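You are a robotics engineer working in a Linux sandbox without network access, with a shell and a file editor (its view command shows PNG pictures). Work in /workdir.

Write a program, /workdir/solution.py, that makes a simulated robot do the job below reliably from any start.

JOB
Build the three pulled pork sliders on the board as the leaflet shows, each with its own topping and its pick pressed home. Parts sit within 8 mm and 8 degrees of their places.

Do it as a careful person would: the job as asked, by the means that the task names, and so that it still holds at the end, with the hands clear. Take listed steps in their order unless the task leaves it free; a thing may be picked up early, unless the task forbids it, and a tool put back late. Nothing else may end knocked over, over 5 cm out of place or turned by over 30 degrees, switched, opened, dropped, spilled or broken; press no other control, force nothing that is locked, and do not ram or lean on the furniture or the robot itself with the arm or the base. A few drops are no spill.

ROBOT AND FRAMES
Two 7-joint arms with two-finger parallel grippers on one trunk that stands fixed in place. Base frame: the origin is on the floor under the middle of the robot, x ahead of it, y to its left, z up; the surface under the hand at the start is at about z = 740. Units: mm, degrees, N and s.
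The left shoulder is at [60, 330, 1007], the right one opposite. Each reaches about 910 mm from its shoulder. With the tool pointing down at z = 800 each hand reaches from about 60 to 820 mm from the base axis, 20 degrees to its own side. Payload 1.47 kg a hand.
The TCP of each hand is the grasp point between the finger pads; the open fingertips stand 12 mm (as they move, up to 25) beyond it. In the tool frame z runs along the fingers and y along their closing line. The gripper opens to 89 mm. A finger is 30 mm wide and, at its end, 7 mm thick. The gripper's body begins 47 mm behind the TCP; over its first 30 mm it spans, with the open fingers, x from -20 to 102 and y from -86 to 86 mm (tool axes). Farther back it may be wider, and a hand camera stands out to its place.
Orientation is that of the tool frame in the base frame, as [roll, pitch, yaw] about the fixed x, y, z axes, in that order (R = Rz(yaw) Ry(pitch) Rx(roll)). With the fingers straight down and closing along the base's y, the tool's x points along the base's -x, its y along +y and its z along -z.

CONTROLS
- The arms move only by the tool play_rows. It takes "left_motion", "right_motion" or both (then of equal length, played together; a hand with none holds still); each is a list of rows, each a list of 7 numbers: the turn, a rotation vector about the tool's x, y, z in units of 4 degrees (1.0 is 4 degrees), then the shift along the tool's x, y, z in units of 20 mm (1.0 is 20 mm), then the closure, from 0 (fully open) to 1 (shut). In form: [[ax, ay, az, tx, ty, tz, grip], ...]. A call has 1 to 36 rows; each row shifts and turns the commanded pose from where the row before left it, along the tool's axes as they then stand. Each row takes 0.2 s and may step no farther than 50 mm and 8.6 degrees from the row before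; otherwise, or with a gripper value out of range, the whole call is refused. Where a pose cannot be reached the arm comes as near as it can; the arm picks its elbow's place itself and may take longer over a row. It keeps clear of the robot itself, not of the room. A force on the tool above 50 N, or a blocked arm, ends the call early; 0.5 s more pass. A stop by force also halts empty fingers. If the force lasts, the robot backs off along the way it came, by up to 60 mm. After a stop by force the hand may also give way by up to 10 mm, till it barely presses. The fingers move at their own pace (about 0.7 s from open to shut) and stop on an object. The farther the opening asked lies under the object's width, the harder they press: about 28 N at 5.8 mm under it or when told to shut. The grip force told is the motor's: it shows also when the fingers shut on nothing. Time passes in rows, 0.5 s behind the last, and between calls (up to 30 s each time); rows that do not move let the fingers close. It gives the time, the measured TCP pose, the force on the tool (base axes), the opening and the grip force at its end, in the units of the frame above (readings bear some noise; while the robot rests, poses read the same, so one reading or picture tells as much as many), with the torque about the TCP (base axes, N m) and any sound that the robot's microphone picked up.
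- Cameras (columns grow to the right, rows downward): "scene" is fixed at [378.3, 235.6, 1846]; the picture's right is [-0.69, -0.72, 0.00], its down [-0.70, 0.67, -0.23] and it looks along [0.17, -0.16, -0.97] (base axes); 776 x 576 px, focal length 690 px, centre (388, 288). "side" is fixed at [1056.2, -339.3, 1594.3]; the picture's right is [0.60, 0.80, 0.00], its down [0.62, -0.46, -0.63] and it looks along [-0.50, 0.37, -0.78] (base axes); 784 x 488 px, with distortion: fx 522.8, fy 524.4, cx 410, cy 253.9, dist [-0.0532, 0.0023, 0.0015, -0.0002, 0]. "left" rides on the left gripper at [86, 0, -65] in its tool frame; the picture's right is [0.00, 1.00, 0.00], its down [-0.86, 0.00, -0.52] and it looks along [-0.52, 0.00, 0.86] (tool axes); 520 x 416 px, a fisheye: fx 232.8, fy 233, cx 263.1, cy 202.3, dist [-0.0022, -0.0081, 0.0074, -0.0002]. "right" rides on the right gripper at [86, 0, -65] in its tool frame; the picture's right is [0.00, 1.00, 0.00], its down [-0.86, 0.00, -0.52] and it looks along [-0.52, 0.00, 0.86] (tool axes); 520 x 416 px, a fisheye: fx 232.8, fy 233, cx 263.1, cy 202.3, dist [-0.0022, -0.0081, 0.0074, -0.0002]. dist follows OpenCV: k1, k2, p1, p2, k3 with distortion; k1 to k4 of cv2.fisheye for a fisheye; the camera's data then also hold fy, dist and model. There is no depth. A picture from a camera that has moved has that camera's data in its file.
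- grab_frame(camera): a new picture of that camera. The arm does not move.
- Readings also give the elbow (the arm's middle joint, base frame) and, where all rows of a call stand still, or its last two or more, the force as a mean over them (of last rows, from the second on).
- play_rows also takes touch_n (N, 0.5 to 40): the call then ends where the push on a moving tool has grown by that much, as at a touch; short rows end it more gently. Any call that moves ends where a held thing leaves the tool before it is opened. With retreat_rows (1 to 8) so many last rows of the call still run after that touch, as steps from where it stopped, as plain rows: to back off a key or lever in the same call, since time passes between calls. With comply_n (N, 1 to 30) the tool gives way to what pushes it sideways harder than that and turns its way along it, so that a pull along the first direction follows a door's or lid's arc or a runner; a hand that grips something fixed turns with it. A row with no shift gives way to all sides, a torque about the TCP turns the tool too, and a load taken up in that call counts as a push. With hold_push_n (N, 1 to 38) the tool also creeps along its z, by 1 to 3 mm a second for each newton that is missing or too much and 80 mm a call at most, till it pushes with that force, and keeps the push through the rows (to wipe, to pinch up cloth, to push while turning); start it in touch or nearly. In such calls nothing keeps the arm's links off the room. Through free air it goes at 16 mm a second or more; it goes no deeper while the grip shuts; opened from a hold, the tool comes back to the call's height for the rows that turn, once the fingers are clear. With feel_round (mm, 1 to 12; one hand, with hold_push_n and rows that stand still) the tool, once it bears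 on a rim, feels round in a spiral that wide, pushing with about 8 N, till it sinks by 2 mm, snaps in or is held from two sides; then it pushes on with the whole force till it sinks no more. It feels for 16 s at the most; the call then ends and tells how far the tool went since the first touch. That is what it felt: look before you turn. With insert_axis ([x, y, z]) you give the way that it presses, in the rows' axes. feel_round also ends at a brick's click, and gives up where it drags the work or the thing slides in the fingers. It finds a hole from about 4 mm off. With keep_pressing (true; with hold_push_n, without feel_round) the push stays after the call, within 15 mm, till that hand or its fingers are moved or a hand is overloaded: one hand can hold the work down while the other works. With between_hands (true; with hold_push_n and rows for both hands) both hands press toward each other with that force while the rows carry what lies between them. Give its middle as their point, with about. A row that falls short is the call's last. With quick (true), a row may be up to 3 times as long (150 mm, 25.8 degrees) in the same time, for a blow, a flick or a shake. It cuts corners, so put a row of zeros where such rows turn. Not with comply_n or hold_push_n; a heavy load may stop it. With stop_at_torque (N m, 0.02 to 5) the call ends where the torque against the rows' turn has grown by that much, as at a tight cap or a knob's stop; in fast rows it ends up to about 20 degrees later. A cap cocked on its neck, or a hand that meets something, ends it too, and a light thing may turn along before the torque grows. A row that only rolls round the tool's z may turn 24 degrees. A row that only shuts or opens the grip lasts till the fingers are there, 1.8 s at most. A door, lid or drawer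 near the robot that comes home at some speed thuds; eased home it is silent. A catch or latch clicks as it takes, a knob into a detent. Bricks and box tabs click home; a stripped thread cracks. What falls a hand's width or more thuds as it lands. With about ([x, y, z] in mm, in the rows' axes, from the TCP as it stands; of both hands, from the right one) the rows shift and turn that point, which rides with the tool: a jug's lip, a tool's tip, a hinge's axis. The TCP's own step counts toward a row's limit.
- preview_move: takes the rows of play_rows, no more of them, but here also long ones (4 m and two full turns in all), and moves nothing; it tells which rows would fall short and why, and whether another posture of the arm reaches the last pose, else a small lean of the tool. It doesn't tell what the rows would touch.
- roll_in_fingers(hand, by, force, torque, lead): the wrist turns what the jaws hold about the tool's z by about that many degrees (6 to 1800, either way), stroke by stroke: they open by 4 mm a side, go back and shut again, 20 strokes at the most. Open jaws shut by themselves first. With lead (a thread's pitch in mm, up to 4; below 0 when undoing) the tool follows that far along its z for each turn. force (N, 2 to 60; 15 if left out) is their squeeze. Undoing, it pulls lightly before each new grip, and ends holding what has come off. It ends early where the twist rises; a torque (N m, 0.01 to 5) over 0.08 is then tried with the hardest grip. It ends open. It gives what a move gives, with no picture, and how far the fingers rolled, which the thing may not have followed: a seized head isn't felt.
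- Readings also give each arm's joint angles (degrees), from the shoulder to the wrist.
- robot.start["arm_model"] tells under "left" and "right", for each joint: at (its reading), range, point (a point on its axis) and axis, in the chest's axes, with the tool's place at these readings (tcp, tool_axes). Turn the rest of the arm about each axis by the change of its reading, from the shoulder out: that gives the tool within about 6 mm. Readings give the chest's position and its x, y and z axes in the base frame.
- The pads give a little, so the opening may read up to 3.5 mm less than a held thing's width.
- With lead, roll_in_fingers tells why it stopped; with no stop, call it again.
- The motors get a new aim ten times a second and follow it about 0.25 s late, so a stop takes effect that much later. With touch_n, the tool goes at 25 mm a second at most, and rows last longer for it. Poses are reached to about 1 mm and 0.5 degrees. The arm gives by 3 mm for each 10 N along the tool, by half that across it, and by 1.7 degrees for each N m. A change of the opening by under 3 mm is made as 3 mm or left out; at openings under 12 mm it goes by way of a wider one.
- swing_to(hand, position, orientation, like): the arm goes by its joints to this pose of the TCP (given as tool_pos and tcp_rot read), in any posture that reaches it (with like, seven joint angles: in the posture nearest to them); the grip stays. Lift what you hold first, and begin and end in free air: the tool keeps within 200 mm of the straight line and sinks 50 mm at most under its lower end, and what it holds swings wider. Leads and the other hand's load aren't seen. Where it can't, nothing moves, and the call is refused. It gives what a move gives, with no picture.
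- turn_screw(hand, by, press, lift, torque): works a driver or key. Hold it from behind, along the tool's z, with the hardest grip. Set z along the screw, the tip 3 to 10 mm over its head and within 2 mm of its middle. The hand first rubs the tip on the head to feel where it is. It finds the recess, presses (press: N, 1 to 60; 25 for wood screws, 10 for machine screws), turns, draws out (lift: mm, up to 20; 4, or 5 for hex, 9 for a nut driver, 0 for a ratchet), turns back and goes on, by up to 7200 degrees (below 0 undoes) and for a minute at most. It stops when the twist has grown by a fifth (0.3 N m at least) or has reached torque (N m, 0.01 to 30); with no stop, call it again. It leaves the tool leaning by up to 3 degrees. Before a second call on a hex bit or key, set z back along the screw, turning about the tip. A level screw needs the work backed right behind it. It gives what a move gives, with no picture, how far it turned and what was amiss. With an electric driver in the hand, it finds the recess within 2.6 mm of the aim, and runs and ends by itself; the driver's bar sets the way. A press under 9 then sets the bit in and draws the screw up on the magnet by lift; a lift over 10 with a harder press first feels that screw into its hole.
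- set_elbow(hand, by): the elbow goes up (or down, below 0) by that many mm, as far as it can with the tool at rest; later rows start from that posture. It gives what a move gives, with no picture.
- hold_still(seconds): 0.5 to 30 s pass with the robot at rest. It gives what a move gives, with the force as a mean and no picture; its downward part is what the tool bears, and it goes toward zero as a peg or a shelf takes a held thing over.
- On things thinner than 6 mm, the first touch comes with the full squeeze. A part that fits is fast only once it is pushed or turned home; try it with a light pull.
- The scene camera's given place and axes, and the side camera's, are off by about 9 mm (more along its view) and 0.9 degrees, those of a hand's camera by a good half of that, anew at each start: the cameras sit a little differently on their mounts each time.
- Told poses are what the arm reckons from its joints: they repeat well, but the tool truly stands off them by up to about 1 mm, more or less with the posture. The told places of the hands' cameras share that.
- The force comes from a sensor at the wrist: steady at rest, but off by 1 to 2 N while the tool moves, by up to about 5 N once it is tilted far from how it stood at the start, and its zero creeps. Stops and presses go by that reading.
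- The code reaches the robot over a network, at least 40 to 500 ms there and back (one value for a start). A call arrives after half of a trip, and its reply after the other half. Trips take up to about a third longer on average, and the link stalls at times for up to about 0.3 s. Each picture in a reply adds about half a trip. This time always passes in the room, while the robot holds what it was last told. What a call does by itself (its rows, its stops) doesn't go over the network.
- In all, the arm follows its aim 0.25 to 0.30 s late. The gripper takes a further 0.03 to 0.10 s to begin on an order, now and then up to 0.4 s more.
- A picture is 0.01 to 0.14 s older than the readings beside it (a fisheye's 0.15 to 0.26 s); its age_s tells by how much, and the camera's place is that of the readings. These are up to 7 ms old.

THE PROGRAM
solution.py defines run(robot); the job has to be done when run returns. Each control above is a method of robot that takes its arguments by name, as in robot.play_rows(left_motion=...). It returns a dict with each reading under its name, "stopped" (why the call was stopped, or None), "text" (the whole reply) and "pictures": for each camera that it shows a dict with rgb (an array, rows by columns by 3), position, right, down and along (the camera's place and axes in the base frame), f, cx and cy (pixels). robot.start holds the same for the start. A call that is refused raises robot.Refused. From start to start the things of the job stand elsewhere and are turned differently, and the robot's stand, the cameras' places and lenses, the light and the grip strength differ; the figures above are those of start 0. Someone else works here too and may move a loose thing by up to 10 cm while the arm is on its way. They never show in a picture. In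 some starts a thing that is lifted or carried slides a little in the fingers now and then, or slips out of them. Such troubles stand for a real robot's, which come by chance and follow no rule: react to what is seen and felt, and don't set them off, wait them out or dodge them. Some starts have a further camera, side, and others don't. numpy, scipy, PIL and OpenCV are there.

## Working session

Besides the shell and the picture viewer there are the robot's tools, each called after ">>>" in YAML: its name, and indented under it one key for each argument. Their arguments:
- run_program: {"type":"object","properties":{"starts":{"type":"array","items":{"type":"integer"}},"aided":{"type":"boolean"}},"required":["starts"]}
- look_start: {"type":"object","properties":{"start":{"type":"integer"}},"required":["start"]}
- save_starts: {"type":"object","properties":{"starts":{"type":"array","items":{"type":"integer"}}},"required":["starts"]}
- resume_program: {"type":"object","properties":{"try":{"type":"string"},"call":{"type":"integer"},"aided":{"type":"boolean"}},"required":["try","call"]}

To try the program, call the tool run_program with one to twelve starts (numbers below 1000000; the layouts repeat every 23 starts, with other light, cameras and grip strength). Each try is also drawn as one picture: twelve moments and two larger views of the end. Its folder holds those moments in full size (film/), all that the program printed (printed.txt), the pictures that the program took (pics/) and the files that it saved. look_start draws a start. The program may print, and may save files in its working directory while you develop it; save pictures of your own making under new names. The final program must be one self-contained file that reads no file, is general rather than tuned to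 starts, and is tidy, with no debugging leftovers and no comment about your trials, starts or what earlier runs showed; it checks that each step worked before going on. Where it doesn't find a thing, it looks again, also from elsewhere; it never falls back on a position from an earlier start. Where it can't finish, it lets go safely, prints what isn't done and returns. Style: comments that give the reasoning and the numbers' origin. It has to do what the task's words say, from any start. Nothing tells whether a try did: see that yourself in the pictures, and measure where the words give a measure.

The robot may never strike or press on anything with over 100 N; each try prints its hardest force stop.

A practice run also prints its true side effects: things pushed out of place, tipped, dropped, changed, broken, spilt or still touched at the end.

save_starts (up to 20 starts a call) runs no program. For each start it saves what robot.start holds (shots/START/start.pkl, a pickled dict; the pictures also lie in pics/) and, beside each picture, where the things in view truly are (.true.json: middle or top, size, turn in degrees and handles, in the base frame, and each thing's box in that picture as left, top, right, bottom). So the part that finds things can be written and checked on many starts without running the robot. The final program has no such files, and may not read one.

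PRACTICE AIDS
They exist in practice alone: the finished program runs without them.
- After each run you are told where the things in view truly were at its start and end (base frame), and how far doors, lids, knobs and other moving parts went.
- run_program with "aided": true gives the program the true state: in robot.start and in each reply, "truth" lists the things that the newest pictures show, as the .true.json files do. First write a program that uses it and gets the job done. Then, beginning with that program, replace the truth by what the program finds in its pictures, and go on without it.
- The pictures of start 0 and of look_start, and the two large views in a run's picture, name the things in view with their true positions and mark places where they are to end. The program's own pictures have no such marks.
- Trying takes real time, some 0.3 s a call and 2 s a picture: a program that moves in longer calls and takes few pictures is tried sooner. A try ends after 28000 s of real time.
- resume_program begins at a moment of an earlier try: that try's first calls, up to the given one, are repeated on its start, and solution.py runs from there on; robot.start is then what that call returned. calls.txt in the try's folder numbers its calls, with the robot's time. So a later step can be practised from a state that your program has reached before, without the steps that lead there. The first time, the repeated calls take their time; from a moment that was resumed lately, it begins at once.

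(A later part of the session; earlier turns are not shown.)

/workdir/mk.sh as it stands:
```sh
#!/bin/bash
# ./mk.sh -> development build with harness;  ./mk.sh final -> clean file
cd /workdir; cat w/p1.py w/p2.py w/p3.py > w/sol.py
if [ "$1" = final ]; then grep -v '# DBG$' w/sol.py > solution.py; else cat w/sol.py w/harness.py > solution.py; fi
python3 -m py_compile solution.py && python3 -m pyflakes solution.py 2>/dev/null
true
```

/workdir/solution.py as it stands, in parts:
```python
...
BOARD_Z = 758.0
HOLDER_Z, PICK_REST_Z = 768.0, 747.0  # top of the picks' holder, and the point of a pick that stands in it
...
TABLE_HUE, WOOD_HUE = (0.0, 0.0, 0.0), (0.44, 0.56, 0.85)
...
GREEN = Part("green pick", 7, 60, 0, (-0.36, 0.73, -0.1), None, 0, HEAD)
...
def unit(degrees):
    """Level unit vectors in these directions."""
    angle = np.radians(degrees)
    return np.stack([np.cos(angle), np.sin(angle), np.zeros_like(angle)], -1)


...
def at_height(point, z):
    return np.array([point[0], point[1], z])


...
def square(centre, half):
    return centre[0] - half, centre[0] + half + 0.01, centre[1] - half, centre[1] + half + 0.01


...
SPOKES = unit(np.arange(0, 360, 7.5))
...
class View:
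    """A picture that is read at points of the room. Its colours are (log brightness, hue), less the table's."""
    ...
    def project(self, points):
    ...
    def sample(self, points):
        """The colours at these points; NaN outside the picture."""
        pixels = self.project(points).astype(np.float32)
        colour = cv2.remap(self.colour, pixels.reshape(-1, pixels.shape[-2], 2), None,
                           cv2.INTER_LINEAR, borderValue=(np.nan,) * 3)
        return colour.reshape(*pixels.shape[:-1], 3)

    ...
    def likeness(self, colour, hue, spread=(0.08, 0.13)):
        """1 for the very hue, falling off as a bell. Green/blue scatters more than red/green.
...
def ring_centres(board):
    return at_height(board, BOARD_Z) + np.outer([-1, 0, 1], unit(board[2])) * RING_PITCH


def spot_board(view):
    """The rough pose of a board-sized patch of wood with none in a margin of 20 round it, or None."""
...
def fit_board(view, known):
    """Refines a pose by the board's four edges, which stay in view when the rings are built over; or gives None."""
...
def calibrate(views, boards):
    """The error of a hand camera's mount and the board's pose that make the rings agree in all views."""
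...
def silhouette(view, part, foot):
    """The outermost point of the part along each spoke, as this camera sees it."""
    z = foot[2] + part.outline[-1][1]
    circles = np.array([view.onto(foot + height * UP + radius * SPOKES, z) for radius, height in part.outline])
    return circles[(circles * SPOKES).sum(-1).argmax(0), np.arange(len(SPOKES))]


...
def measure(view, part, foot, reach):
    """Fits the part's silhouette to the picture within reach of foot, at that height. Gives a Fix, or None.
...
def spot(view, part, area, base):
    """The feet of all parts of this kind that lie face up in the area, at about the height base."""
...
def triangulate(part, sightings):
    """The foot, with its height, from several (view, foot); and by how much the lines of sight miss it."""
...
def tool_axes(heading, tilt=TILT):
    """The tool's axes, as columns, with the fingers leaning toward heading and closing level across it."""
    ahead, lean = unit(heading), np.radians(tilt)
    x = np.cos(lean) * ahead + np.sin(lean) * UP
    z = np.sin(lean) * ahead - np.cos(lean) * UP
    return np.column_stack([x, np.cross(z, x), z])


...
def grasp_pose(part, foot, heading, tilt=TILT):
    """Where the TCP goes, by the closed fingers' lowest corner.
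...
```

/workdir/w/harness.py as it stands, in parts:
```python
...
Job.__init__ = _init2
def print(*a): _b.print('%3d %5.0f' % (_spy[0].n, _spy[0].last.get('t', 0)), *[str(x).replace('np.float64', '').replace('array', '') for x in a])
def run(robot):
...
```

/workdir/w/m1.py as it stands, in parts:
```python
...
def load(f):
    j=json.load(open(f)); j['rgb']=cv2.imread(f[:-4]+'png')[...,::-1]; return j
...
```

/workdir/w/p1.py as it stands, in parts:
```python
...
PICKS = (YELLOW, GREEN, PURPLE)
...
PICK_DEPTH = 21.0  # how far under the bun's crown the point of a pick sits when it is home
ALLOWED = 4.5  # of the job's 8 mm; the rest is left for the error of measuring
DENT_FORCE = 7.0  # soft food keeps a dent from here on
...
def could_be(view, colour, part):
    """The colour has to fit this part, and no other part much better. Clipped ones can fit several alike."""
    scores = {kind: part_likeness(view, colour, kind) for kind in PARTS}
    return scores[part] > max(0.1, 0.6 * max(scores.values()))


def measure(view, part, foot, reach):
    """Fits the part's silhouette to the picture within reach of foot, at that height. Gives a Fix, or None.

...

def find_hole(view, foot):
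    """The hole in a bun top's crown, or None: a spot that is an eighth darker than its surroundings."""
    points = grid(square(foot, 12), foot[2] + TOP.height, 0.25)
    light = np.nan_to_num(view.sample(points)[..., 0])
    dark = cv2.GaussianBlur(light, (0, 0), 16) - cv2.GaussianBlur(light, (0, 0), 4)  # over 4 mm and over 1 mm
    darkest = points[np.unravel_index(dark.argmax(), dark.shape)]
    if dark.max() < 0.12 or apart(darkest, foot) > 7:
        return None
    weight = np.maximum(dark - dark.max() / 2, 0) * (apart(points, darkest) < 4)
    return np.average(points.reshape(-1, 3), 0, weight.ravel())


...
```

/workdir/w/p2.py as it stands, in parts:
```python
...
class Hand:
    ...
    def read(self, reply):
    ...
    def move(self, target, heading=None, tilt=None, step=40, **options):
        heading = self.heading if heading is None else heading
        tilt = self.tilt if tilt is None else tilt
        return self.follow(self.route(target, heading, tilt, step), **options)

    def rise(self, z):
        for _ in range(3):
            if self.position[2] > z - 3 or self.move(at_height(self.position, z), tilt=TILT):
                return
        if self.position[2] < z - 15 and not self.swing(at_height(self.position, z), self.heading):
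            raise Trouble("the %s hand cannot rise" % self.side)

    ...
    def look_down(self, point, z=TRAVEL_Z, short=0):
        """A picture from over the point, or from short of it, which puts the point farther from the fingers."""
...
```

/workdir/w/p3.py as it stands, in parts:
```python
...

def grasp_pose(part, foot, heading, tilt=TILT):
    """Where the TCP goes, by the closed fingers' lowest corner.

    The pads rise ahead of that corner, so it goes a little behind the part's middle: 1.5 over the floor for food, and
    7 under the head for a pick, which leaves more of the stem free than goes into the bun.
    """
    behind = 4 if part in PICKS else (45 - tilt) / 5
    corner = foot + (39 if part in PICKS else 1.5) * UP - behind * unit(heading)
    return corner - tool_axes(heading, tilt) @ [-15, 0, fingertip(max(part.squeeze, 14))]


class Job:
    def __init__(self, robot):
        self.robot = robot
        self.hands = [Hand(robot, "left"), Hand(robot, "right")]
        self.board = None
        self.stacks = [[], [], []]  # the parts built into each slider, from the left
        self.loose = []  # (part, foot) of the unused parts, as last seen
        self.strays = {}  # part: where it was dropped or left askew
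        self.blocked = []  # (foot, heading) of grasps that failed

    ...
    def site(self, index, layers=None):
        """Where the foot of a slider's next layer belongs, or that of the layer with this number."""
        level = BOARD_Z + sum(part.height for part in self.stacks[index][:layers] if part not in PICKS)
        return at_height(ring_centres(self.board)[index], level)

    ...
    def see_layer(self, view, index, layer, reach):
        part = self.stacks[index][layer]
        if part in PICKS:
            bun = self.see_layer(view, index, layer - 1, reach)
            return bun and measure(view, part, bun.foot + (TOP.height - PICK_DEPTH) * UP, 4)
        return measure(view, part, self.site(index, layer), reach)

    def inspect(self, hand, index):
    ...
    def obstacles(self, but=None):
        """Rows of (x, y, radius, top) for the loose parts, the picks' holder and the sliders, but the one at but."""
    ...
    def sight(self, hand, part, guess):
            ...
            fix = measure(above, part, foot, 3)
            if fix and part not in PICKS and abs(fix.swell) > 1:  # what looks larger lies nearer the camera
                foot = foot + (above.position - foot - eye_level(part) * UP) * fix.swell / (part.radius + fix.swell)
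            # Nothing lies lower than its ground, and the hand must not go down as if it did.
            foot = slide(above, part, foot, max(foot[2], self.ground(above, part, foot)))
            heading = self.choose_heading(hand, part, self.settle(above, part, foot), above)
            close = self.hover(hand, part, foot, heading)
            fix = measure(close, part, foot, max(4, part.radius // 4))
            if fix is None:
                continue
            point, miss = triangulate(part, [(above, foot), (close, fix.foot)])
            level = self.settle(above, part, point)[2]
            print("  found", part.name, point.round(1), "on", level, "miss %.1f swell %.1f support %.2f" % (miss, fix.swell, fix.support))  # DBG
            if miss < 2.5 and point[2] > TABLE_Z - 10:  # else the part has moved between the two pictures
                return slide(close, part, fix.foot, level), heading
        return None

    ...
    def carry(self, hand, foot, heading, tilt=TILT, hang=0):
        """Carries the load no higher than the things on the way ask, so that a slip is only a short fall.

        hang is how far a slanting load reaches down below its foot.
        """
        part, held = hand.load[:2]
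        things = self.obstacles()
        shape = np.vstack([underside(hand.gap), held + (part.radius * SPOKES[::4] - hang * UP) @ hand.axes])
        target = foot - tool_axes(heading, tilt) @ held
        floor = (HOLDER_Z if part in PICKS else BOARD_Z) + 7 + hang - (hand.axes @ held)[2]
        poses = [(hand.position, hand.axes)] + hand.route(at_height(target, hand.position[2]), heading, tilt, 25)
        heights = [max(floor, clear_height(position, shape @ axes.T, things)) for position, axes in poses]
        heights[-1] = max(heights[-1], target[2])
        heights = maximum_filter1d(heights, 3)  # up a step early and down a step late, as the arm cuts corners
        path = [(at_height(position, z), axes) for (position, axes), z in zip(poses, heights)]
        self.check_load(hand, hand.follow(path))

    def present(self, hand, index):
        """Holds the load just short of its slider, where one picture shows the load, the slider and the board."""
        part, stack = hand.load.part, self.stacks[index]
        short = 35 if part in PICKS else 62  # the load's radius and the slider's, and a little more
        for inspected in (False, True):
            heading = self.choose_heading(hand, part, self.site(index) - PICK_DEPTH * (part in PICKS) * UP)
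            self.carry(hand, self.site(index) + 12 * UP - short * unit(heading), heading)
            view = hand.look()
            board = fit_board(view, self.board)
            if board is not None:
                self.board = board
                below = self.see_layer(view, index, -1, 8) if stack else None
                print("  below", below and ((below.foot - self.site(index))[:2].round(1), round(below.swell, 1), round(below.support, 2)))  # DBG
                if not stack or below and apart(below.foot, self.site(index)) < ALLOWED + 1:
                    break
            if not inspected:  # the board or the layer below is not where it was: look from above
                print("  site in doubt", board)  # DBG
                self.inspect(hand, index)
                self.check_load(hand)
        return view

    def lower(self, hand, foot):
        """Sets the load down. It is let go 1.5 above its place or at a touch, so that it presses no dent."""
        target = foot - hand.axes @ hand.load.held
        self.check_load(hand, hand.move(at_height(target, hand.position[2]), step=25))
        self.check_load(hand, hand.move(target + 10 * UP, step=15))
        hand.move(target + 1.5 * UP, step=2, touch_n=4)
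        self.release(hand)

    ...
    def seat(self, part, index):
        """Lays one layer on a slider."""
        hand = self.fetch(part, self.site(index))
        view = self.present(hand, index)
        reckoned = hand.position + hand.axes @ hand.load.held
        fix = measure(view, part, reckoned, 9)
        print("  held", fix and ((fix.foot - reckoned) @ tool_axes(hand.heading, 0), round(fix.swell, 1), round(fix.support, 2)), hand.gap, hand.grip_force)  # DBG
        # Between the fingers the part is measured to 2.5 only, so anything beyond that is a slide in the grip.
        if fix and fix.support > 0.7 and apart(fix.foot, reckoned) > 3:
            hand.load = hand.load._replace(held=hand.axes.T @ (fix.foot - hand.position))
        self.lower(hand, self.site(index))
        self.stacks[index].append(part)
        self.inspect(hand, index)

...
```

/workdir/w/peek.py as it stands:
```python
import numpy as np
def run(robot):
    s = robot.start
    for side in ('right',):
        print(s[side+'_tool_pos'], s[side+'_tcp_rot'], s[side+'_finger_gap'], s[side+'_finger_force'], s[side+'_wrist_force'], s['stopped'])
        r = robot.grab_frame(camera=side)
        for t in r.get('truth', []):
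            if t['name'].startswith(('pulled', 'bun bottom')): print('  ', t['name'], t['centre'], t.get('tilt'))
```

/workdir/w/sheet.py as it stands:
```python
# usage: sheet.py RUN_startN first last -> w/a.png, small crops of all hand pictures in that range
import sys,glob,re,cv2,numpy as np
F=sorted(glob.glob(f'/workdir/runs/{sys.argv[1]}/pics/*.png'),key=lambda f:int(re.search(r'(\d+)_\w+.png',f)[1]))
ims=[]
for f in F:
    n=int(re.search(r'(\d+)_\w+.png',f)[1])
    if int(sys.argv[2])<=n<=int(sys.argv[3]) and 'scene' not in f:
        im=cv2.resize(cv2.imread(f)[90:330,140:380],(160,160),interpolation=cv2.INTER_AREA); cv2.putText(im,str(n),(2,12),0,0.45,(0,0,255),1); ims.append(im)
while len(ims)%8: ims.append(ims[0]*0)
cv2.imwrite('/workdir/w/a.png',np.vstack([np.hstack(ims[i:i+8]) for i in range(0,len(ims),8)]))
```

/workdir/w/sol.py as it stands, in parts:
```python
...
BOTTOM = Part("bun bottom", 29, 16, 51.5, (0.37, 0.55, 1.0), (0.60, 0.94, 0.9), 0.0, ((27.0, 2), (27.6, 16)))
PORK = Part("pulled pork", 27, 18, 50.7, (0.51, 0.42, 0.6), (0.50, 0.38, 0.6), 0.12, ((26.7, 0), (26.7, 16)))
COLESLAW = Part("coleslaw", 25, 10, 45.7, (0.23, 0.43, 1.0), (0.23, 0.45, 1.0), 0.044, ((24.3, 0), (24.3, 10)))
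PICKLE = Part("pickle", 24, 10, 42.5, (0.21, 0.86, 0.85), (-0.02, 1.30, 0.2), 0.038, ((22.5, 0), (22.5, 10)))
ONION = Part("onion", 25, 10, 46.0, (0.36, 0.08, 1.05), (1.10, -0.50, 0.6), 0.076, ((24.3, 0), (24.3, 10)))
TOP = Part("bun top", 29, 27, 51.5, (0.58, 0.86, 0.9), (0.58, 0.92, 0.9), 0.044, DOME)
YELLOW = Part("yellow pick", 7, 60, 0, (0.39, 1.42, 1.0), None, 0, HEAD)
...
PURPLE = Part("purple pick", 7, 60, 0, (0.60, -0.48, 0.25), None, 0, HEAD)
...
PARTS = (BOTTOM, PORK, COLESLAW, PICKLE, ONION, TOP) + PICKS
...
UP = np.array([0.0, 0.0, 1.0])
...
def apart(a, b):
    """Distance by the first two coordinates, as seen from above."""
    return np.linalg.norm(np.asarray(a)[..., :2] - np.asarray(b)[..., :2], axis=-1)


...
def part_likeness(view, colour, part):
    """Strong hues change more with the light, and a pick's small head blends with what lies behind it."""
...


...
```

```bash
cd /workdir && python3 - <<'EOF'
import pickle,numpy as np
np.set_printoptions(precision=1,suppress=True,linewidth=200)
O=pickle.load(open('/workdir/w/held.pkl','rb'))
for o in O:
    if o[3][2]<-4.9: print(o[0],o[1],o[2],o[3],'tilt',o[4],o[5] and (o[5][0][:2],float(round(o[5][1],2)),float(round(o[5][2],2))))
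EOF
sed -n 106,118p runs/077_start333/calls.txt | tr '\n' ';'; cp w/peek.py solution.py; ls runs/077_start323/pics | grep png | tail -75 | tr '\n' ' ' | sed 's/.png//g'; python3 w/sheet.py 077_start323 380 600
```

```text
031_start7 38 pulled pork [-0.4 -0.3 -6.8] tilt 2 (array([ 3.1, -0.6]), -2.27, 0.9)
036_start25 27 pulled pork [-1.2  2.5 -6.4] tilt 0 (array([2.4, 2.4]), -2.08, 0.88)
036_start25 35 pulled pork [-0.9  0.5 -5.7] tilt 0 (array([1.8, 0. ]), -1.83, 0.81)
038_start32 126 pulled pork [-0.4  1.  -6.4] tilt 0 (array([3.3, 1.8]), -2.21, 0.79)
038_start35 23 bun bottom [ 15.8  -7.  -15.8] tilt 34 None
042_start103 27 pulled pork [ 0.3 -0.5 -5.1] tilt 1 (array([ 2.5, -0.4]), -1.6, 0.77)
042_start103 59 bun top [ 0.1  0.5 -5.6] tilt 2 (array([ 3.1, -0.2]), -3.13, 0.71)
069_start307 67 bun top [ 2.   1.1 -5.2] tilt 2 (array([3. , 1.6]), -1.97, 0.96)
070_start307 35 pulled pork [ 0.6  0.5 -5.8] tilt 2 (array([2.2, 0. ]), -1.99, 0.85)
070_start311 66 pulled pork [  1.2  -0.1 -10.4] tilt 2 (array([ 4.8, -0.6]), -2.49, 0.79)
106 163.7 s play_rows;107 164.9 s play_rows;108 168.9 s play_rows;109 169.0 s grab_frame;110 170.6 s play_rows;111 171.6 s play_rows;112 173.4 s play_rows;113 174.7 s play_rows;114 176.1 s play_rows;115 177.3 s play_rows;116 177.4 s grab_frame;117 181.7 s play_rows;118 185.1 s play_rows;288_left 305_left 307_left 310_left 314_left 317_left 320_left 323_left 327_scene 329_left 332_left 335_left 338_left 341_left 344_left 347_left 350_left 353_left 356_left 359_left 362_left 365_left 369_right 373_left 376_left 379_left 382_left 385_left 388_left 391_left 394_left 397_left 400_left 403_left 406_left 409_left 412_left 414_left 417_left 420_left 424_left 427_left 430_left 434_right 437_left 439_left 442_left 446_left 449_left 452_left 455_left 458_left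 460_left 463_left 466_left 469_left 472_left 476_left 480_right 483_left 485_left 487_scene 490_left 493_left 496_left 499_left 504_left 523_left 525_left 528_left 533_left 550_left 552_left 554_left 558_right 
```

View /workdir/w/a.png

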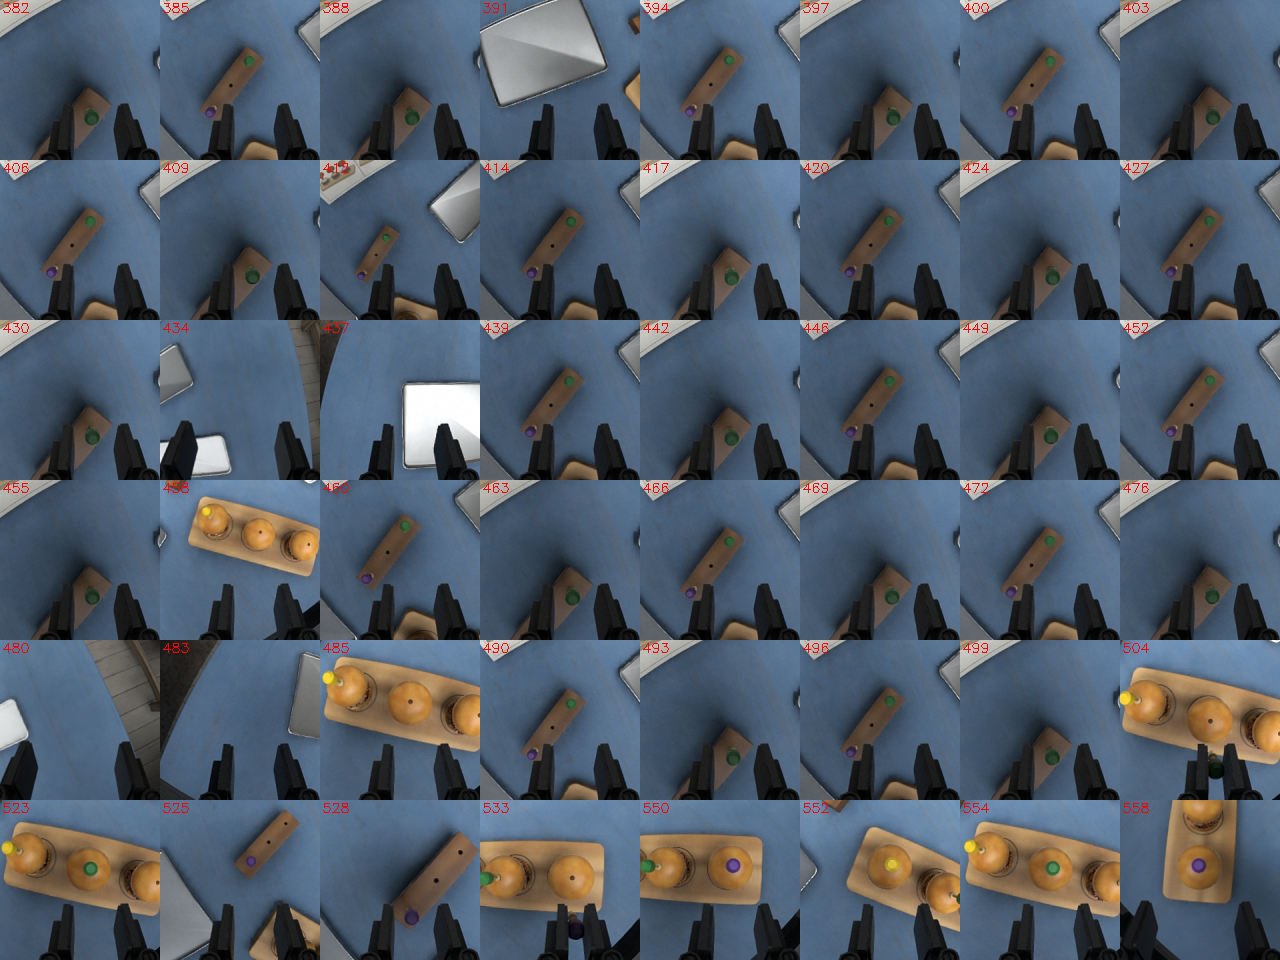

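```bash
cd /workdir && cat > w/off.py <<'EOF'
# helpers: pictures and recomputed mounts of an unaided run
import sys,glob,json,re,cv2,numpy as np
sys.path.insert(0,'/workdir/w'); from sol import *
np.set_printoptions(precision=1,suppress=True,linewidth=200)
def load(f):
    j=json.load(open(f)); j['rgb']=cv2.imread(f[:-4]+'png')[...,::-1]; return j
class Run:
    def __init__(s,run):
        F=sorted(glob.glob(f'/workdir/runs/{run}/pics/*.json'),key=lambda f:int(re.search(r'(\d+)_\w+.json',f)[1]))
        s.F=F=[f for f in F if '/000_' not in f]
        board=spot_board(View(load([f for f in F if 'scene' in f][0])))-[0,0,180]; s.mounts={}
        for side in ('right','left'):
            V=[View(load(f)) for f in F if side in f.split('/')[-1]][:6]
            board=fit_board(V[0],board); s.mounts[side],board=calibrate(V[1:],[fit_board(v,board) for v in V[1:]])
        s.board=board
    def view(s,n):
        f=[f for f in s.F if '/%03d_'%n in f][0]; return View(load(f),s.mounts[f.split('_')[-1][:-5]])
EOF
./mk.sh; cp w/peek.py solution.py; cat > w/y3.py <<'EOF'
from off import *
R=Run('077_start323'); print(R.mounts,R.board)
for a,c in ((385,388),(394,397),(400,403),(414,417),(490,493),(496,499)):
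    A,C=R.view(a),R.view(c); f=spot(A,GREEN,square((714,38),60),PICK_REST_Z)[0]
    fa=measure(A,GREEN,f,3); fix=measure(C,GREEN,f,4)
    print(a,A.position,C.position,f,'sw %.1f sup %.2f'%fa[1:],fix and (fix.foot,'sw %.1f sup %.2f'%fix[1:]),fix and triangulate(GREEN,[(A,f),(C,fix.foot)]))
A,C=R.view(385),R.view(388); f=spot(A,GREEN,square((714,38),60),PICK_REST_Z)[0]
ims=[]
for V in (A,C):
    p=V.project(silhouette(V,GREEN,np.array([714,38,747.]))); m=p.mean(0).astype(int); k=8
    im=cv2.resize(V.picture['rgb'][m[1]-30:m[1]+30,m[0]-30:m[0]+30,::-1].copy(),None,fx=k,fy=k,interpolation=cv2.INTER_CUBIC)
    im=np.clip(im*1.6,0,255).astype(np.uint8)
    fx=measure(V,GREEN,f,4)
    for P,col in ((p,(255,255,255)),(V.project(silhouette(V,GREEN,fx.foot)) if fx else [],(0,0,255))):
        for q in P: cv2.circle(im,tuple(((q-m+30.5)*k).astype(int)),1,col,-1)
    ims.append(im)
cv2.imwrite('/workdir/w/a.png',np.hstack(ims))
EOF
cd w && python3 y3.py | grep -v calibrated | sed 's/array//g;s/np.float64//g'
```

```text
{'right': ([ 4.1, -0.5,  5. ,  0.1, -0.3,  0.1]), 'left': ([-8.5, -4.3,  3.9, -0.1,  0.5, -0.2])} [ 442.6   38.9 -140.2]
385 [ 702.7   52.2 1009.8] [755.6  27.8 943.2] [713.4  38.  747. ] sw 0.1 sup 1.00 None None
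394 [ 701.6   52.4 1011.5] [756.3  28.7 942.7] [713.3  38.  747. ] sw 0.0 sup 1.00 None None
400 [ 702.3   52.8 1010. ] [756.5  28.8 943.3] [713.4  38.  747. ] sw 0.0 sup 1.00 None None
414 [ 704.7   52.5 1010.1] [755.4  27.7 942.5] [713.2  37.4 747. ] sw 0.0 sup 1.00 None None
490 [ 707.8   53.6 1010.5] [756.3  28.9 942.3] [713.9  38.  747. ] sw 0.0 sup 1.00 None None
496 [ 703.    51.  1010.1] [755.1  29.1 942.5] [713.   37.6 747. ] sw 0.1 sup 1.00 (([713.5,  38.3, 747. ]), 'sw 0.6 sup 1.00') (([713.2,  38. , 746.4]), (0.3979414352467092))
```

View /workdir/w/a.png

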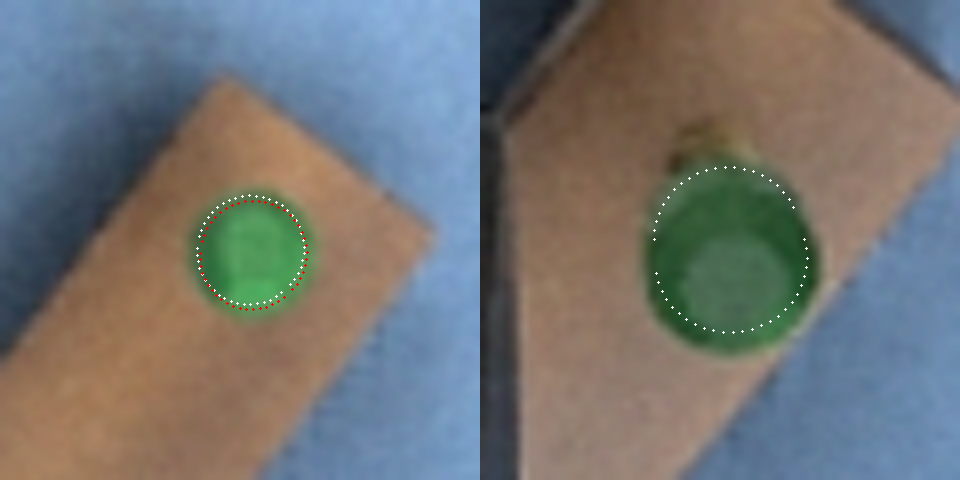

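```bash
cd /workdir/w && cat > y4.py <<'EOF'
from off import *
import sol
R=Run('077_start323')
_c=sol.could_be
def cb(view,colour,part):
    print('   colour',np.round(colour,2).tolist(),{k.name:round(float(part_likeness(view,colour,k)),2) for k in PARTS if part_likeness(view,colour,k)>0.005}); return _c(view,colour,part)
for a,c in ((385,388),(400,403),(496,499)):
    A,C=R.view(a),R.view(c); f=np.array([713.4,38,747])
    sol.could_be=cb; measure(A,GREEN,f,3); print(c,measure(C,GREEN,f,4)); sol.could_be=_c
EOF
python3 y4.py | grep -v calibrated | sed 's/array//g;s/np.float64//g'
cat > y5.py <<'EOF'
# likeness scores of the picks (and parts) in all close pictures of the aided runs
import sys,glob,pickle,cv2,numpy as np
sys.path.insert(0,'/workdir/w'); import final_v2 as S; from final_v2 import *
NAME={'bun bottom':BOTTOM,'pulled pork portion':PORK,'coleslaw portion':COLESLAW,'pickle slice':PICKLE,'onion slice':ONION,'bun top':TOP,'yellow pick':YELLOW,'green pick':GREEN,'purple pick':PURPLE}
rec=[]
def cb(view,colour,part):
    sc={k.name:float(part_likeness(view,colour,k)) for k in PARTS}; rec.append((part.name,sc[part.name],max(v for k,v in sc.items() if k!=part.name),colour,f,k)); return True
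S.could_be=cb
for f in sorted(glob.glob('/workdir/runs/*/data.pkl')):
    try: D=pickle.load(open(f,'rb'))
    except Exception: continue
    for k,d in enumerate(D):
        if 'tag' not in d or d['tag'][1:3]!=['hover','sight'] or not d.get('state') or not d['truth']: continue
        st=d['state']; c=[t for t in d['truth'] if t['name'] in NAME and apart(t['centre'],st['position'])<15 and t['tilt']<10]
        if not c: continue
        t=c[0]; part=NAME[t['name']]; p=dict(d['pic']); p['rgb']=cv2.imdecode(p['rgb'],1)
        measure(View(p,d['mount']),part,np.array(t['centre'])-part.height/2*UP,4)
pickle.dump(rec,open('/workdir/w/like.pkl','wb'))
for n in sorted({r[0] for r in rec}):
    R=[r for r in rec if r[0]==n]
    print(n,len(R),'own pct 0/2/10/50',np.percentile([r[1] for r in R],[0,2,10,50]).round(2),'own/other min %.2f'%min(r[1]/(r[2]+1e-9) for r in R),'hue mean',np.mean([r[3][1:] for r in R],0).round(2),'sd',np.std([r[3][1:] for r in R],0).round(2))
EOF
python3 y5.py
```

```text
   colour [-0.5, -0.3799999952316284, 0.7099999785423279] {'green pick': 0.98}
   colour [-0.6899999976158142, -0.18000000715255737, 0.5299999713897705] {'green pick': 0.07}
388 None
   colour [-0.4699999988079071, -0.3700000047683716, 0.7099999785423279] {'green pick': 0.99}
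   colour [-0.6499999761581421, -0.14000000059604645, 0.5199999809265137] {'green pick': 0.02}
403 None
   colour [-0.5, -0.3799999952316284, 0.7099999785423279] {'green pick': 0.96}
   colour [-0.7799999713897705, -0.20000000298023224, 0.5600000023841858] {'green pick': 0.13}
499 Fix(foot=([713.5,  38.3, 747. ]), swell=(0.5947239604256513), support=(1.0))
bun bottom 258 own pct 0/2/10/50 [0.83 0.88 0.91 0.95] own/other min 7.66 hue mean [0.39 0.56] sd [0.01 0.01]
bun top 232 own pct 0/2/10/50 [0.22 0.51 0.66 0.94] own/other min 1.94 hue mean [0.58 0.81] sd [0.01 0.05]
coleslaw 80 own pct 0/2/10/50 [0.93 0.96 0.98 0.99] own/other min 5.04 hue mean [0.23 0.44] sd [0.   0.01]
green pick 53 own pct 0/2/10/50 [0.18 0.26 0.44 0.83] own/other min 179032829.13 hue mean [-0.32  0.69] sd [0.05 0.05]
onion 76 own pct 0/2/10/50 [0.95 0.97 0.98 0.99] own/other min 143.10 hue mean [0.36 0.08] sd [0.01 0.01]
pickle 170 own pct 0/2/10/50 [0.76 0.91 0.95 0.99] own/other min 13.57 hue mean [0.21 0.87] sd [0.   0.02]
pulled pork 200 own pct 0/2/10/50 [0.   0.77 0.89 0.97] own/other min 0.00 hue mean [0.5  0.41] sd [0.01 0.04]
purple pick 54 own pct 0/2/10/50 [0.35 0.41 0.5  0.84] own/other min 570120.21 hue mean [ 0.55 -0.41] sd [0.03 0.05]
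yellow pick 53 own pct 0/2/10/50 [0.5  0.81 0.85 0.93] own/other min 12.42 hue mean [0.41 1.35] sd [0.01 0.1 ]
```

>>> resume_program:
  try: "077_start333"
  call: 112
  aided: true

```text
start 333: the program ran to its end; ended at 174 s after 1 calls; force stops 0; side effects: ws pork1 is still touched; picture: runs/080_start333/film.png
truly, at the start (base frame, mm): slider board middle [542.0, 42.0, 749.0], turned -150.0 degrees; bun bottom middle [620.0, 510.0, 752.0], turned -109.0 degrees; pulled pork portion middle [701.0, -173.0, 753.0], turned -86.0 degrees; coleslaw portion middle [511.0, -265.0, 749.0], turned -84.0 degrees; bun top middle [709.0, 479.0, 757.0], turned -109.0 degrees; bun bottom middle [592.0, 430.0, 752.0], turned -109.0 degrees; pulled pork portion middle [706.0, -258.0, 753.0], turned -86.0 degrees; pickle slice middle [520.0, -343.0, 749.0], turned -84.0 degrees; bun top middle [681.0, 399.0, 757.0], turned -109.0 degrees; bun bottom middle [564.0, 350.0, 752.0], turned -109.0 degrees; pulled pork portion middle [712.0, -343.0, 753.0], turned -86.0 degrees; onion slice middle [502.0, -187.0, 749.0], turned -84.0 degrees; bun top middle [653.0, 319.0, 757.0], turned -109.0 degrees; yellow pick middle [739.0, 91.0, 777.0], turned -85.0 degrees; green pick middle [743.0, 46.0, 777.0], turned -85.0 degrees; purple pick middle [735.0, 136.0, 777.0], turned -85.0 degrees
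truly, at the end (base frame, mm): slider board middle [542.0, 42.0, 749.0], turned -150.0 degrees; bun bottom middle [464.0, -1.0, 766.0], turned -167.0 degrees; pulled pork portion middle [621.0, 86.0, 783.0], turned -64.0 degrees; coleslaw portion middle [511.0, -265.0, 749.0], turned -84.0 degrees; bun top middle [709.0, 479.0, 757.0], turned -109.0 degrees; bun bottom middle [541.0, 43.0, 766.0], turned -150.0 degrees; pulled pork portion middle [539.0, 44.0, 785.0], turned -55.0 degrees; pickle slice middle [520.0, -343.0, 749.0], turned -84.0 degrees; bun top middle [681.0, 399.0, 757.0], turned -109.0 degrees; bun bottom middle [616.0, 88.0, 766.0], turned -135.0 degrees; pulled pork portion middle [712.0, -343.0, 753.0], turned -86.0 degrees; onion slice middle [502.0, -187.0, 749.0], turned -84.0 degrees; bun top middle [653.0, 319.0, 757.0], turned -109.0 degrees; yellow pick middle [739.0, 91.0, 777.0], turned -85.0 degrees; green pick middle [743.0, 46.0, 777.0], turned -85.0 degrees; purple pick middle [735.0, 136.0, 777.0], turned -85.0 degrees
[538.7, 42.8, 805.3] [179.8, -30.1, 37.4] 52.9 3.1 [0.1, 0.4, 0.0] None
   bun bottom [464.0, -1.0, 766.0] 0
   pulled pork portion [621.0, 86.0, 783.0] 0
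   bun bottom [541.0, 43.0, 766.0] 0
   pulled pork portion [539.0, 44.0, 785.0] 0
   bun bottom [616.0, 88.0, 766.0] 0
   pulled pork portion [712.0, -343.0, 753.0] 0
```

>>> resume_program:
  try: "077_start333"
  call: 114
  aided: true

```text
start 333: the program ran to its end; ended at 176 s after 1 calls; force stops 0; side effects: none; picture: runs/081_start333/film.png
truly, at the start (base frame, mm): slider board middle [542.0, 42.0, 749.0], turned -150.0 degrees; bun bottom middle [620.0, 510.0, 752.0], turned -109.0 degrees; pulled pork portion middle [701.0, -173.0, 753.0], turned -86.0 degrees; coleslaw portion middle [511.0, -265.0, 749.0], turned -84.0 degrees; bun top middle [709.0, 479.0, 757.0], turned -109.0 degrees; bun bottom middle [592.0, 430.0, 752.0], turned -109.0 degrees; pulled pork portion middle [706.0, -258.0, 753.0], turned -86.0 degrees; pickle slice middle [520.0, -343.0, 749.0], turned -84.0 degrees; bun top middle [681.0, 399.0, 757.0], turned -109.0 degrees; bun bottom middle [564.0, 350.0, 752.0], turned -109.0 degrees; pulled pork portion middle [712.0, -343.0, 753.0], turned -86.0 degrees; onion slice middle [502.0, -187.0, 749.0], turned -84.0 degrees; bun top middle [653.0, 319.0, 757.0], turned -109.0 degrees; yellow pick middle [739.0, 91.0, 777.0], turned -85.0 degrees; green pick middle [743.0, 46.0, 777.0], turned -85.0 degrees; purple pick middle [735.0, 136.0, 777.0], turned -85.0 degrees
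truly, at the end (base frame, mm): slider board middle [542.0, 42.0, 749.0], turned -150.0 degrees; bun bottom middle [464.0, -1.0, 766.0], turned -167.0 degrees; pulled pork portion middle [621.0, 86.0, 783.0], turned -64.0 degrees; coleslaw portion middle [511.0, -265.0, 749.0], turned -84.0 degrees; bun top middle [709.0, 479.0, 757.0], turned -109.0 degrees; bun bottom middle [541.0, 43.0, 766.0], turned -150.0 degrees; pulled pork portion middle [539.0, 44.0, 783.0], turned -55.0 degrees; pickle slice middle [520.0, -343.0, 749.0], turned -84.0 degrees; bun top middle [681.0, 399.0, 757.0], turned -109.0 degrees; bun bottom middle [616.0, 88.0, 766.0], turned -135.0 degrees; pulled pork portion middle [712.0, -343.0, 753.0], turned -86.0 degrees; onion slice middle [502.0, -187.0, 749.0], turned -84.0 degrees; bun top middle [653.0, 319.0, 757.0], turned -109.0 degrees; yellow pick middle [739.0, 91.0, 777.0], turned -85.0 degrees; green pick middle [743.0, 46.0, 777.0], turned -85.0 degrees; purple pick middle [735.0, 136.0, 777.0], turned -85.0 degrees
[539.8, 42.3, 915.5] [-179.6, -30.0, 37.1] 65.6 0.0 [0.4, 0.4, 0.1] None
   bun bottom [464.0, -1.0, 766.0] 0
   pulled pork portion [621.0, 86.0, 783.0] 0
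   bun bottom [541.0, 43.0, 766.0] 0
   pulled pork portion [539.0, 44.0, 783.0] 0
   bun bottom [616.0, 88.0, 766.0] 0
   pulled pork portion [712.0, -343.0, 753.0] 0
```

```bash
cd /workdir/w && cp final_v2.py ../solution.py && cat > y6.py <<'EOF'
import sys,glob,pickle,cv2,numpy as np
sys.path.insert(0,'/workdir/w'); from final_v2 import *
NAME={'bun bottom':BOTTOM,'pulled pork portion':PORK,'coleslaw portion':COLESLAW,'pickle slice':PICKLE,'onion slice':ONION,'bun top':TOP}
BY={p.name:p for p in PARTS}
held=[];insp=[];ring=[]
def contrast(v,c):
    inner=np.nanmedian(v.sample(at_height(c,BOARD_Z+16)+np.array([8,14,20])[:,None,None]*SPOKES).reshape(-1,3),0)
    o=v.sample(at_height(c,BOARD_Z)+np.array([41,45])[:,None,None]*SPOKES).reshape(-1,3); o=o[v.likeness(o,WOOD_HUE,(0.15,0.2))>0.4]
    return inner-(np.median(o,0) if len(o) else np.nan)
for f in sorted(glob.glob('/workdir/runs/*/data.pkl')):
    try: D=pickle.load(open(f,'rb'))
    except Exception: continue
    for k,d in enumerate(D):
        if 'tag' not in d or not d.get('state') or not d['truth'] or d['board'] is None: continue
        pres='present' in d['tag'][:2]; site='look_at_site' in d['tag'][:3]
        if not (pres or site): continue
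        st=d['state']; tb=[t for t in d['truth'] if t['name']=='slider board']
        if not tb: continue
        tb=tb[0]; p=dict(d['pic']); p['rgb']=cv2.imdecode(p['rgb'],1); v=View(p,d['mount'])
        b=fit_board(v,d['board'])
        if b is None: continue
        yaw=[tb[x] for x in tb if x in('yaw','turn','turned')][0]
        T=ring_centres(np.array([*tb['centre'][:2],b[2]+(yaw-b[2]+90)%180-90])); C=ring_centres(b); i=apart(C,v.position-(20*unit(0) if 0 else 0)).argmin()
        heading=np.degrees(np.arctan2(st['axes'][0,1],-st['axes'][1,1])); A=tool_axes(heading,0)
        on=sorted([t for t in d['truth'] if t['name'] in NAME and apart(t['centre'],T[i])<36],key=lambda t:t['centre'][2])
        if not on or (len(on)==1 and on[0]['name']=='bun bottom' and apart(on[0]['centre'],T[i])<8):
            fx=measure(v,BOTTOM,C[i],8 if pres else 10); ring.append((pres,bool(on),fx and (fx.swell,fx.support,apart(fx.foot,C[i])),contrast(v,C[i])))
        if site and on and apart(on[-1]['centre'],T[i])<8 and on[-1]['tilt']<5:
            part=NAME[on[-1]['name']]; fx=measure(v,part,at_height(C[i],on[-1]['centre'][2]-part.height/2),10)
            if fx: insp.append((part.name,((fx.foot-C[i])@A)[:2],((np.array(on[-1]['centre'])-T[i])@A)[:2]))
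        if pres and st['gap']>30:
            c=[t for t in d['truth'] if t['name'] in NAME and np.linalg.norm(np.array(t['centre'])-st['position'])<48]
            if not c: continue
            t=min(c,key=lambda t:np.linalg.norm(np.array(t['centre'])-st['position'])); part=NAME[t['name']]
            reck=st['position']-grasp_pose(part,np.zeros(3),heading); fix=measure(v,part,reck,9)
            if fix and t['tilt']<7: held.append((part.name,(np.array(t['centre'])-part.height/2*UP-reck)@A*[1,1,-1],((T[i]-C[i])@A)[:2],((fix.foot-reck)@A)[:2],fix.swell,fix.support,f))
pickle.dump((held,insp,ring),open('/workdir/w/y6.pkl','wb'))
EOF
python3 y6.py; cat > y7.py <<'EOF'
import pickle,numpy as np
np.set_printoptions(precision=2,suppress=True,linewidth=200)
held,insp,ring=pickle.load(open('/workdir/w/y6.pkl','rb'))
P=lambda e:np.percentile(np.linalg.norm(e,axis=1),[50,90,99,100])
for n in sorted({h[0] for h in held}):
    H=[h for h in held if h[0]==n]; need=np.array([h[1][:2]-h[2] for h in H]); fx=np.array([h[3] for h in H]); sw=np.array([h[4] for h in H]); su=np.array([h[5] for h in H])
    cur=fx*((np.linalg.norm(fx,axis=1)>3)&(su>0.7))[:,None]
    print('%-12s'%n,len(H),'none',P(need),'cur',P(need-cur),'half',P(need-fx/2),'full',P(need-fx),'bias',(fx-need).mean(0),'sd',(fx-need).std(0),'need',need.mean(0),need.std(0))
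for n in sorted({h[0] for h in insp}):
    e=np.array([h[1]-h[2] for h in insp if h[0]==n]); print('inspect %-12s'%n,len(e),'err',P(e),'bias',e.mean(0))
for pres in (True,False):
  for bun in (False,True):
    R=[r for r in ring if r[:2]==(pres,bun)]; F=np.array([r[2] for r in R if r[2]]); c=np.array([r[3] for r in R])
    if len(R): print('present' if pres else 'above','bun' if bun else 'bare',len(R),'fixes',len(F),len(F) and np.percentile(F[:,0],[0,1,50,99,100]),'light',np.nanpercentile(c[:,0],[0,1,50,99,100]),'rg',np.nanpercentile(c[:,1],[0,1,50,99,100]))
EOF
python3 y7.py
```

```text
Traceback (most recent call last):
  File "/workdir/w/y6.py", line 14, in <module>
    if 'tag' not in d or not d.get('state') or not d['truth'] or d['board'] is None: continue
                                                                 ~^^^^^^^^^
KeyError: 'board'
Traceback (most recent call last):
  File "/workdir/w/y7.py", line 3, in <module>
    held,insp,ring=pickle.load(open('/workdir/w/y6.pkl','rb'))
                               ~~~~^^^^^^^^^^^^^^^^^^^^^^^^^^
FileNotFoundError: [Errno 2] No such file or directory: '/workdir/w/y6.pkl'
```

```bash
cd /workdir/w && sed -i "s/or d\['board'\] is None/or d.get('board') is None/" y6.py && python3 y6.py 2>&1 | tail -3; python3 y7.py 2>&1 | tail -20
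```

```text
bun bottom   248 none [1.33 2.45 3.31 4.83] cur [1.29 2.4  3.18 3.34] half [1.17 2.09 2.78 3.12] full [1.22 2.08 2.91 3.46] bias [ 0.56 -0.05] sd [0.93 0.89] need [-0.41  0.14] [1.22 1.05]
bun top      227 none [1.3  2.37 3.77 3.96] cur [1.36 2.6  3.4  3.7 ] half [1.17 2.   2.66 2.95] full [1.98 2.88 3.69 4.21] bias [1.43 0.04] sd [1.06 1.11] need [0.72 0.23] [0.95 1.04]
coleslaw     74 none [1.15 2.3  2.81 2.82] cur [1.15 2.3  2.81 2.82] half [1.06 2.11 2.68 2.72] full [1.12 2.31 2.75 2.81] bias [0.52 0.04] sd [1.02 0.84] need [-0.28  0.07] [1.13 0.85]
onion        75 none [1.1  2.03 3.4  3.83] cur [1.1  2.03 3.4  3.83] half [1.05 1.88 3.02 3.31] full [1.06 1.92 3.35 3.4 ] bias [ 0.58 -0.19] sd [0.68 1.  ] need [-0.46  0.17] [0.82 1.08]
pickle       73 none [1.23 1.93 3.01 3.91] cur [1.24 2.13 3.76 3.91] half [0.91 1.74 2.05 2.12] full [1.79 2.58 3.26 3.7 ] bias [ 1.34 -0.28] sd [0.95 0.89] need [0.39 0.23] [0.89 0.93]
pulled pork  244 none [1.28 2.32 3.32 6.76] cur [1.3  2.47 3.92 5.68] half [1.35 2.44 3.15 6.01] full [1.59 2.93 3.92 5.68] bias [ 1.23 -0.11] sd [1.08 0.98] need [-0.61  0.26] [0.96 1.09]
inspect bun bottom   252 err [0.79 1.43 1.83 2.1 ] bias [ 0.31 -0.41]
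inspect bun top      683 err [0.94 1.6  2.12 2.4 ] bias [-0.09  0.29]
inspect coleslaw     76 err [0.81 1.38 1.69 1.81] bias [-0.07 -0.09]
inspect onion        78 err [0.93 1.55 1.95 2.04] bias [ 0.54 -0.02]
inspect pickle       76 err [0.6  1.13 1.31 1.51] bias [ 0.17 -0.01]
inspect pulled pork  237 err [1.14 1.98 2.53 2.74] bias [ 0.5  -0.43]
present bare 249 fixes 243 [0.04 0.19 0.58 0.96 1.08] light [-0.18 -0.08  0.03  0.15  0.16] rg [-0.04 -0.04 -0.01  0.01  0.02]
present bun 246 fixes 246 [-1.48 -0.98 -0.68 -0.41 -0.35] light [0.21 0.23 0.33 0.41 0.42] rg [-0.29 -0.27 -0.1  -0.08 -0.07]
above bare 4 fixes 2 [2.01 2.01 2.09 2.16 2.17] light [-0.05 -0.05  0.01  0.06  0.06] rg [-0.2  -0.2  -0.03  0.    0.  ]
above bun 252 fixes 252 [-1.98 -1.02 -0.8  -0.55 -0.49] light [0.17 0.17 0.26 0.36 0.37] rg [-0.28 -0.18 -0.09 -0.07 -0.07]
```

```bash
cd /workdir/w && cp p1.py old/p1_v2.py && cp p2.py old/p2_v2.py && cp p3.py old/p3_v2.py && python3 - <<'EOF'
def sub(f,*pairs):
    s=open(f).read()
    for a,b in pairs:
        assert s.count(a)==1,(f,a,s.count(a)); s=s.replace(a,b)
    open(f,'w').write(s)
sub('p1.py',
('ALLOWED = 4.5  # of the job\'s 8 mm; the rest is left for the error of measuring','ALLOWED = 5.0  # of the job\'s 8 mm; the rest is left for the error of measuring, which is under 3'),
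('''    """The colour has to fit this part, and no other part much better. Clipped ones can fit several alike."""
    scores = {kind: part_likeness(view, colour, kind) for kind in PARTS}
    return scores[part] > max(0.1, 0.6 * max(scores.values()))
''','''    """The colour has to fit this part, and no other part much better. Clipped ones can fit several alike.

    A pick needs only a faint fit, as a sheen on its glossy head can wash out nearly half of the hue.
    """
    scores = {kind: part_likeness(view, colour, kind) for kind in PARTS}
    return scores[part] > max(0.002 if part in PICKS else 0.1, 0.6 * max(scores.values()))
'''),
('''def find_hole(view, foot):''','''def bare_ring(view, foot):
    """Tells an empty ring from a bun bottom, whose hue and outline it nearly has.

    The bun's cut face is lighter than the wood round it by about 0.3, and less red by 0.1.
    """
    face, around = view.sample(foot + BOTTOM.height * UP + 14 * SPOKES), view.sample(foot + 43 * SPOKES)
    wood = around[view.likeness(around, WOOD_HUE, (0.15, 0.2)) > 0.4]
    return len(wood) > 0 and (np.median(face, 0) - np.median(wood, 0)) @ [1, -3, 0] < 0.3


def find_hole(view, foot):'''))
sub('p3.py',
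('''def grasp_pose(part, foot''','''def sag(part):
    """Extra room under a load. A thick part can slide down by 14 and still be held; the usual margins cover 6."""
    return 8 if part in (BOTTOM, PORK, TOP) else 0


def grasp_pose(part, foot'''),
('''        return measure(view, part, self.site(index, layer), reach)
''','''        fix = measure(view, part, self.site(index, layer), reach)
        return None if fix and part is BOTTOM and bare_ring(view, fix.foot) else fix
'''),
('''        for _ in range(3):
            above = hand.look_down(guess, short=20)
''','''        for short in (20, 45, 0):  # glare depends on the viewpoint, so each attempt looks from another
            above = hand.look_down(guess, short=short)
'''),
('''            if fix is None:
                continue
            point, miss''','''            if fix is None:
                self.blocked.append((foot, heading))
                continue
            point, miss'''),
('''        self.blocked = []  # (foot, heading) of grasps that failed''','''        self.blocked = []  # (foot, heading) of grasps and close looks that failed'''),
('''        part, held = hand.load[:2]
        things = self.obstacles()
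''','''        part, held = hand.load[:2]
        things, hang = self.obstacles(), max(hang, sag(part))
'''),
('''self.site(index) + 12 * UP - short''','''self.site(index) + (12 + sag(part)) * UP - short'''),
('''hand.move(target + 10 * UP, step=15))''','''hand.move(target + (10 + sag(hand.load.part)) * UP, step=15))'''),
('''        # Between the fingers the part is measured to 2.5 only, so anything beyond that is a slide in the grip.
        if fix and fix.support > 0.7 and apart(fix.foot, reckoned) > 3:
            hand.load = hand.load._replace(held=hand.axes.T @ (fix.foot - hand.position))
''','''        # The reckoning and the picture each err by about 1.5, the picture more if the part has sagged: take the mean.
        if fix and fix.support > 0.7:
            hand.load = hand.load._replace(held=hand.axes.T @ ((fix.foot + reckoned) / 2 - hand.position))
'''))
EOF
cd .. && ./mk.sh && cd w && python3 - <<'EOF'
s=open('y6.py').read()
s=s.replace('from final_v2 import *','from sol import *')
a=s.index('def contrast'); b=s.index('for f in sorted')
s=s[:a]+'''def contrast(view,foot):
    face, around = view.sample(foot + BOTTOM.height * UP + 14 * SPOKES), view.sample(foot + 43 * SPOKES)
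    wood = around[view.likeness(around, WOOD_HUE, (0.15, 0.2)) > 0.4]
    return np.median(face, 0) - np.median(wood, 0)
'''+s[b:]
s=s.replace("contrast(v,C[i])))","fx and contrast(v,fx.foot),f,k))")
s=s[:s.index("        if site and on and")]+'''
for pres in (True,False):
  for bun in (False,True):
    R=[r for r in ring if r[:2]==(pres,bun) and r[2]]; c=np.array([r[3] for r in R])
    for w in (2,3,4): print('present' if pres else 'above','bun' if bun else 'bare',len(R),w,np.percentile(c@[1,-w,0],[0,1,50,99,100]).round(2))
print([(r[4],r[5],r[3]) for r in ring if r[:2]==(False,False) and r[2]])
'''
open('y8.py','w').write(s)
EOF
python3 y8.py 2>&1 | tail -14
```

```text
present bare 243 2 [-0.16 -0.11  0.04  0.2   0.21]
present bare 243 3 [-0.19 -0.14  0.04  0.24  0.24]
present bare 243 4 [-0.22 -0.16  0.05  0.27  0.28]
present bun 246 2 [0.36 0.37 0.53 0.79 0.86]
present bun 246 3 [0.43 0.45 0.63 1.06 1.15]
present bun 246 4 [0.49 0.52 0.72 1.33 1.44]
above bare 2 2 [0.08 0.08 0.09 0.1  0.1 ]
above bare 2 3 [0.11 0.11 0.12 0.13 0.13]
above bare 2 4 [0.13 0.13 0.15 0.16 0.16]
above bun 252 2 [0.28 0.31 0.41 0.59 0.84]
above bun 252 3 [0.34 0.38 0.5  0.74 1.12]
above bun 252 4 [0.4  0.44 0.58 0.89 1.41]
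[('/workdir/runs/038_start35/data.pkl', 25, array([ 0.02796218, -0.02669811, -0.00241816], dtype=float32)), ('/workdir/runs/040_start35/data.pkl', 5, array([ 0.05172686, -0.02643883, -0.01777351], dtype=float32))]
```

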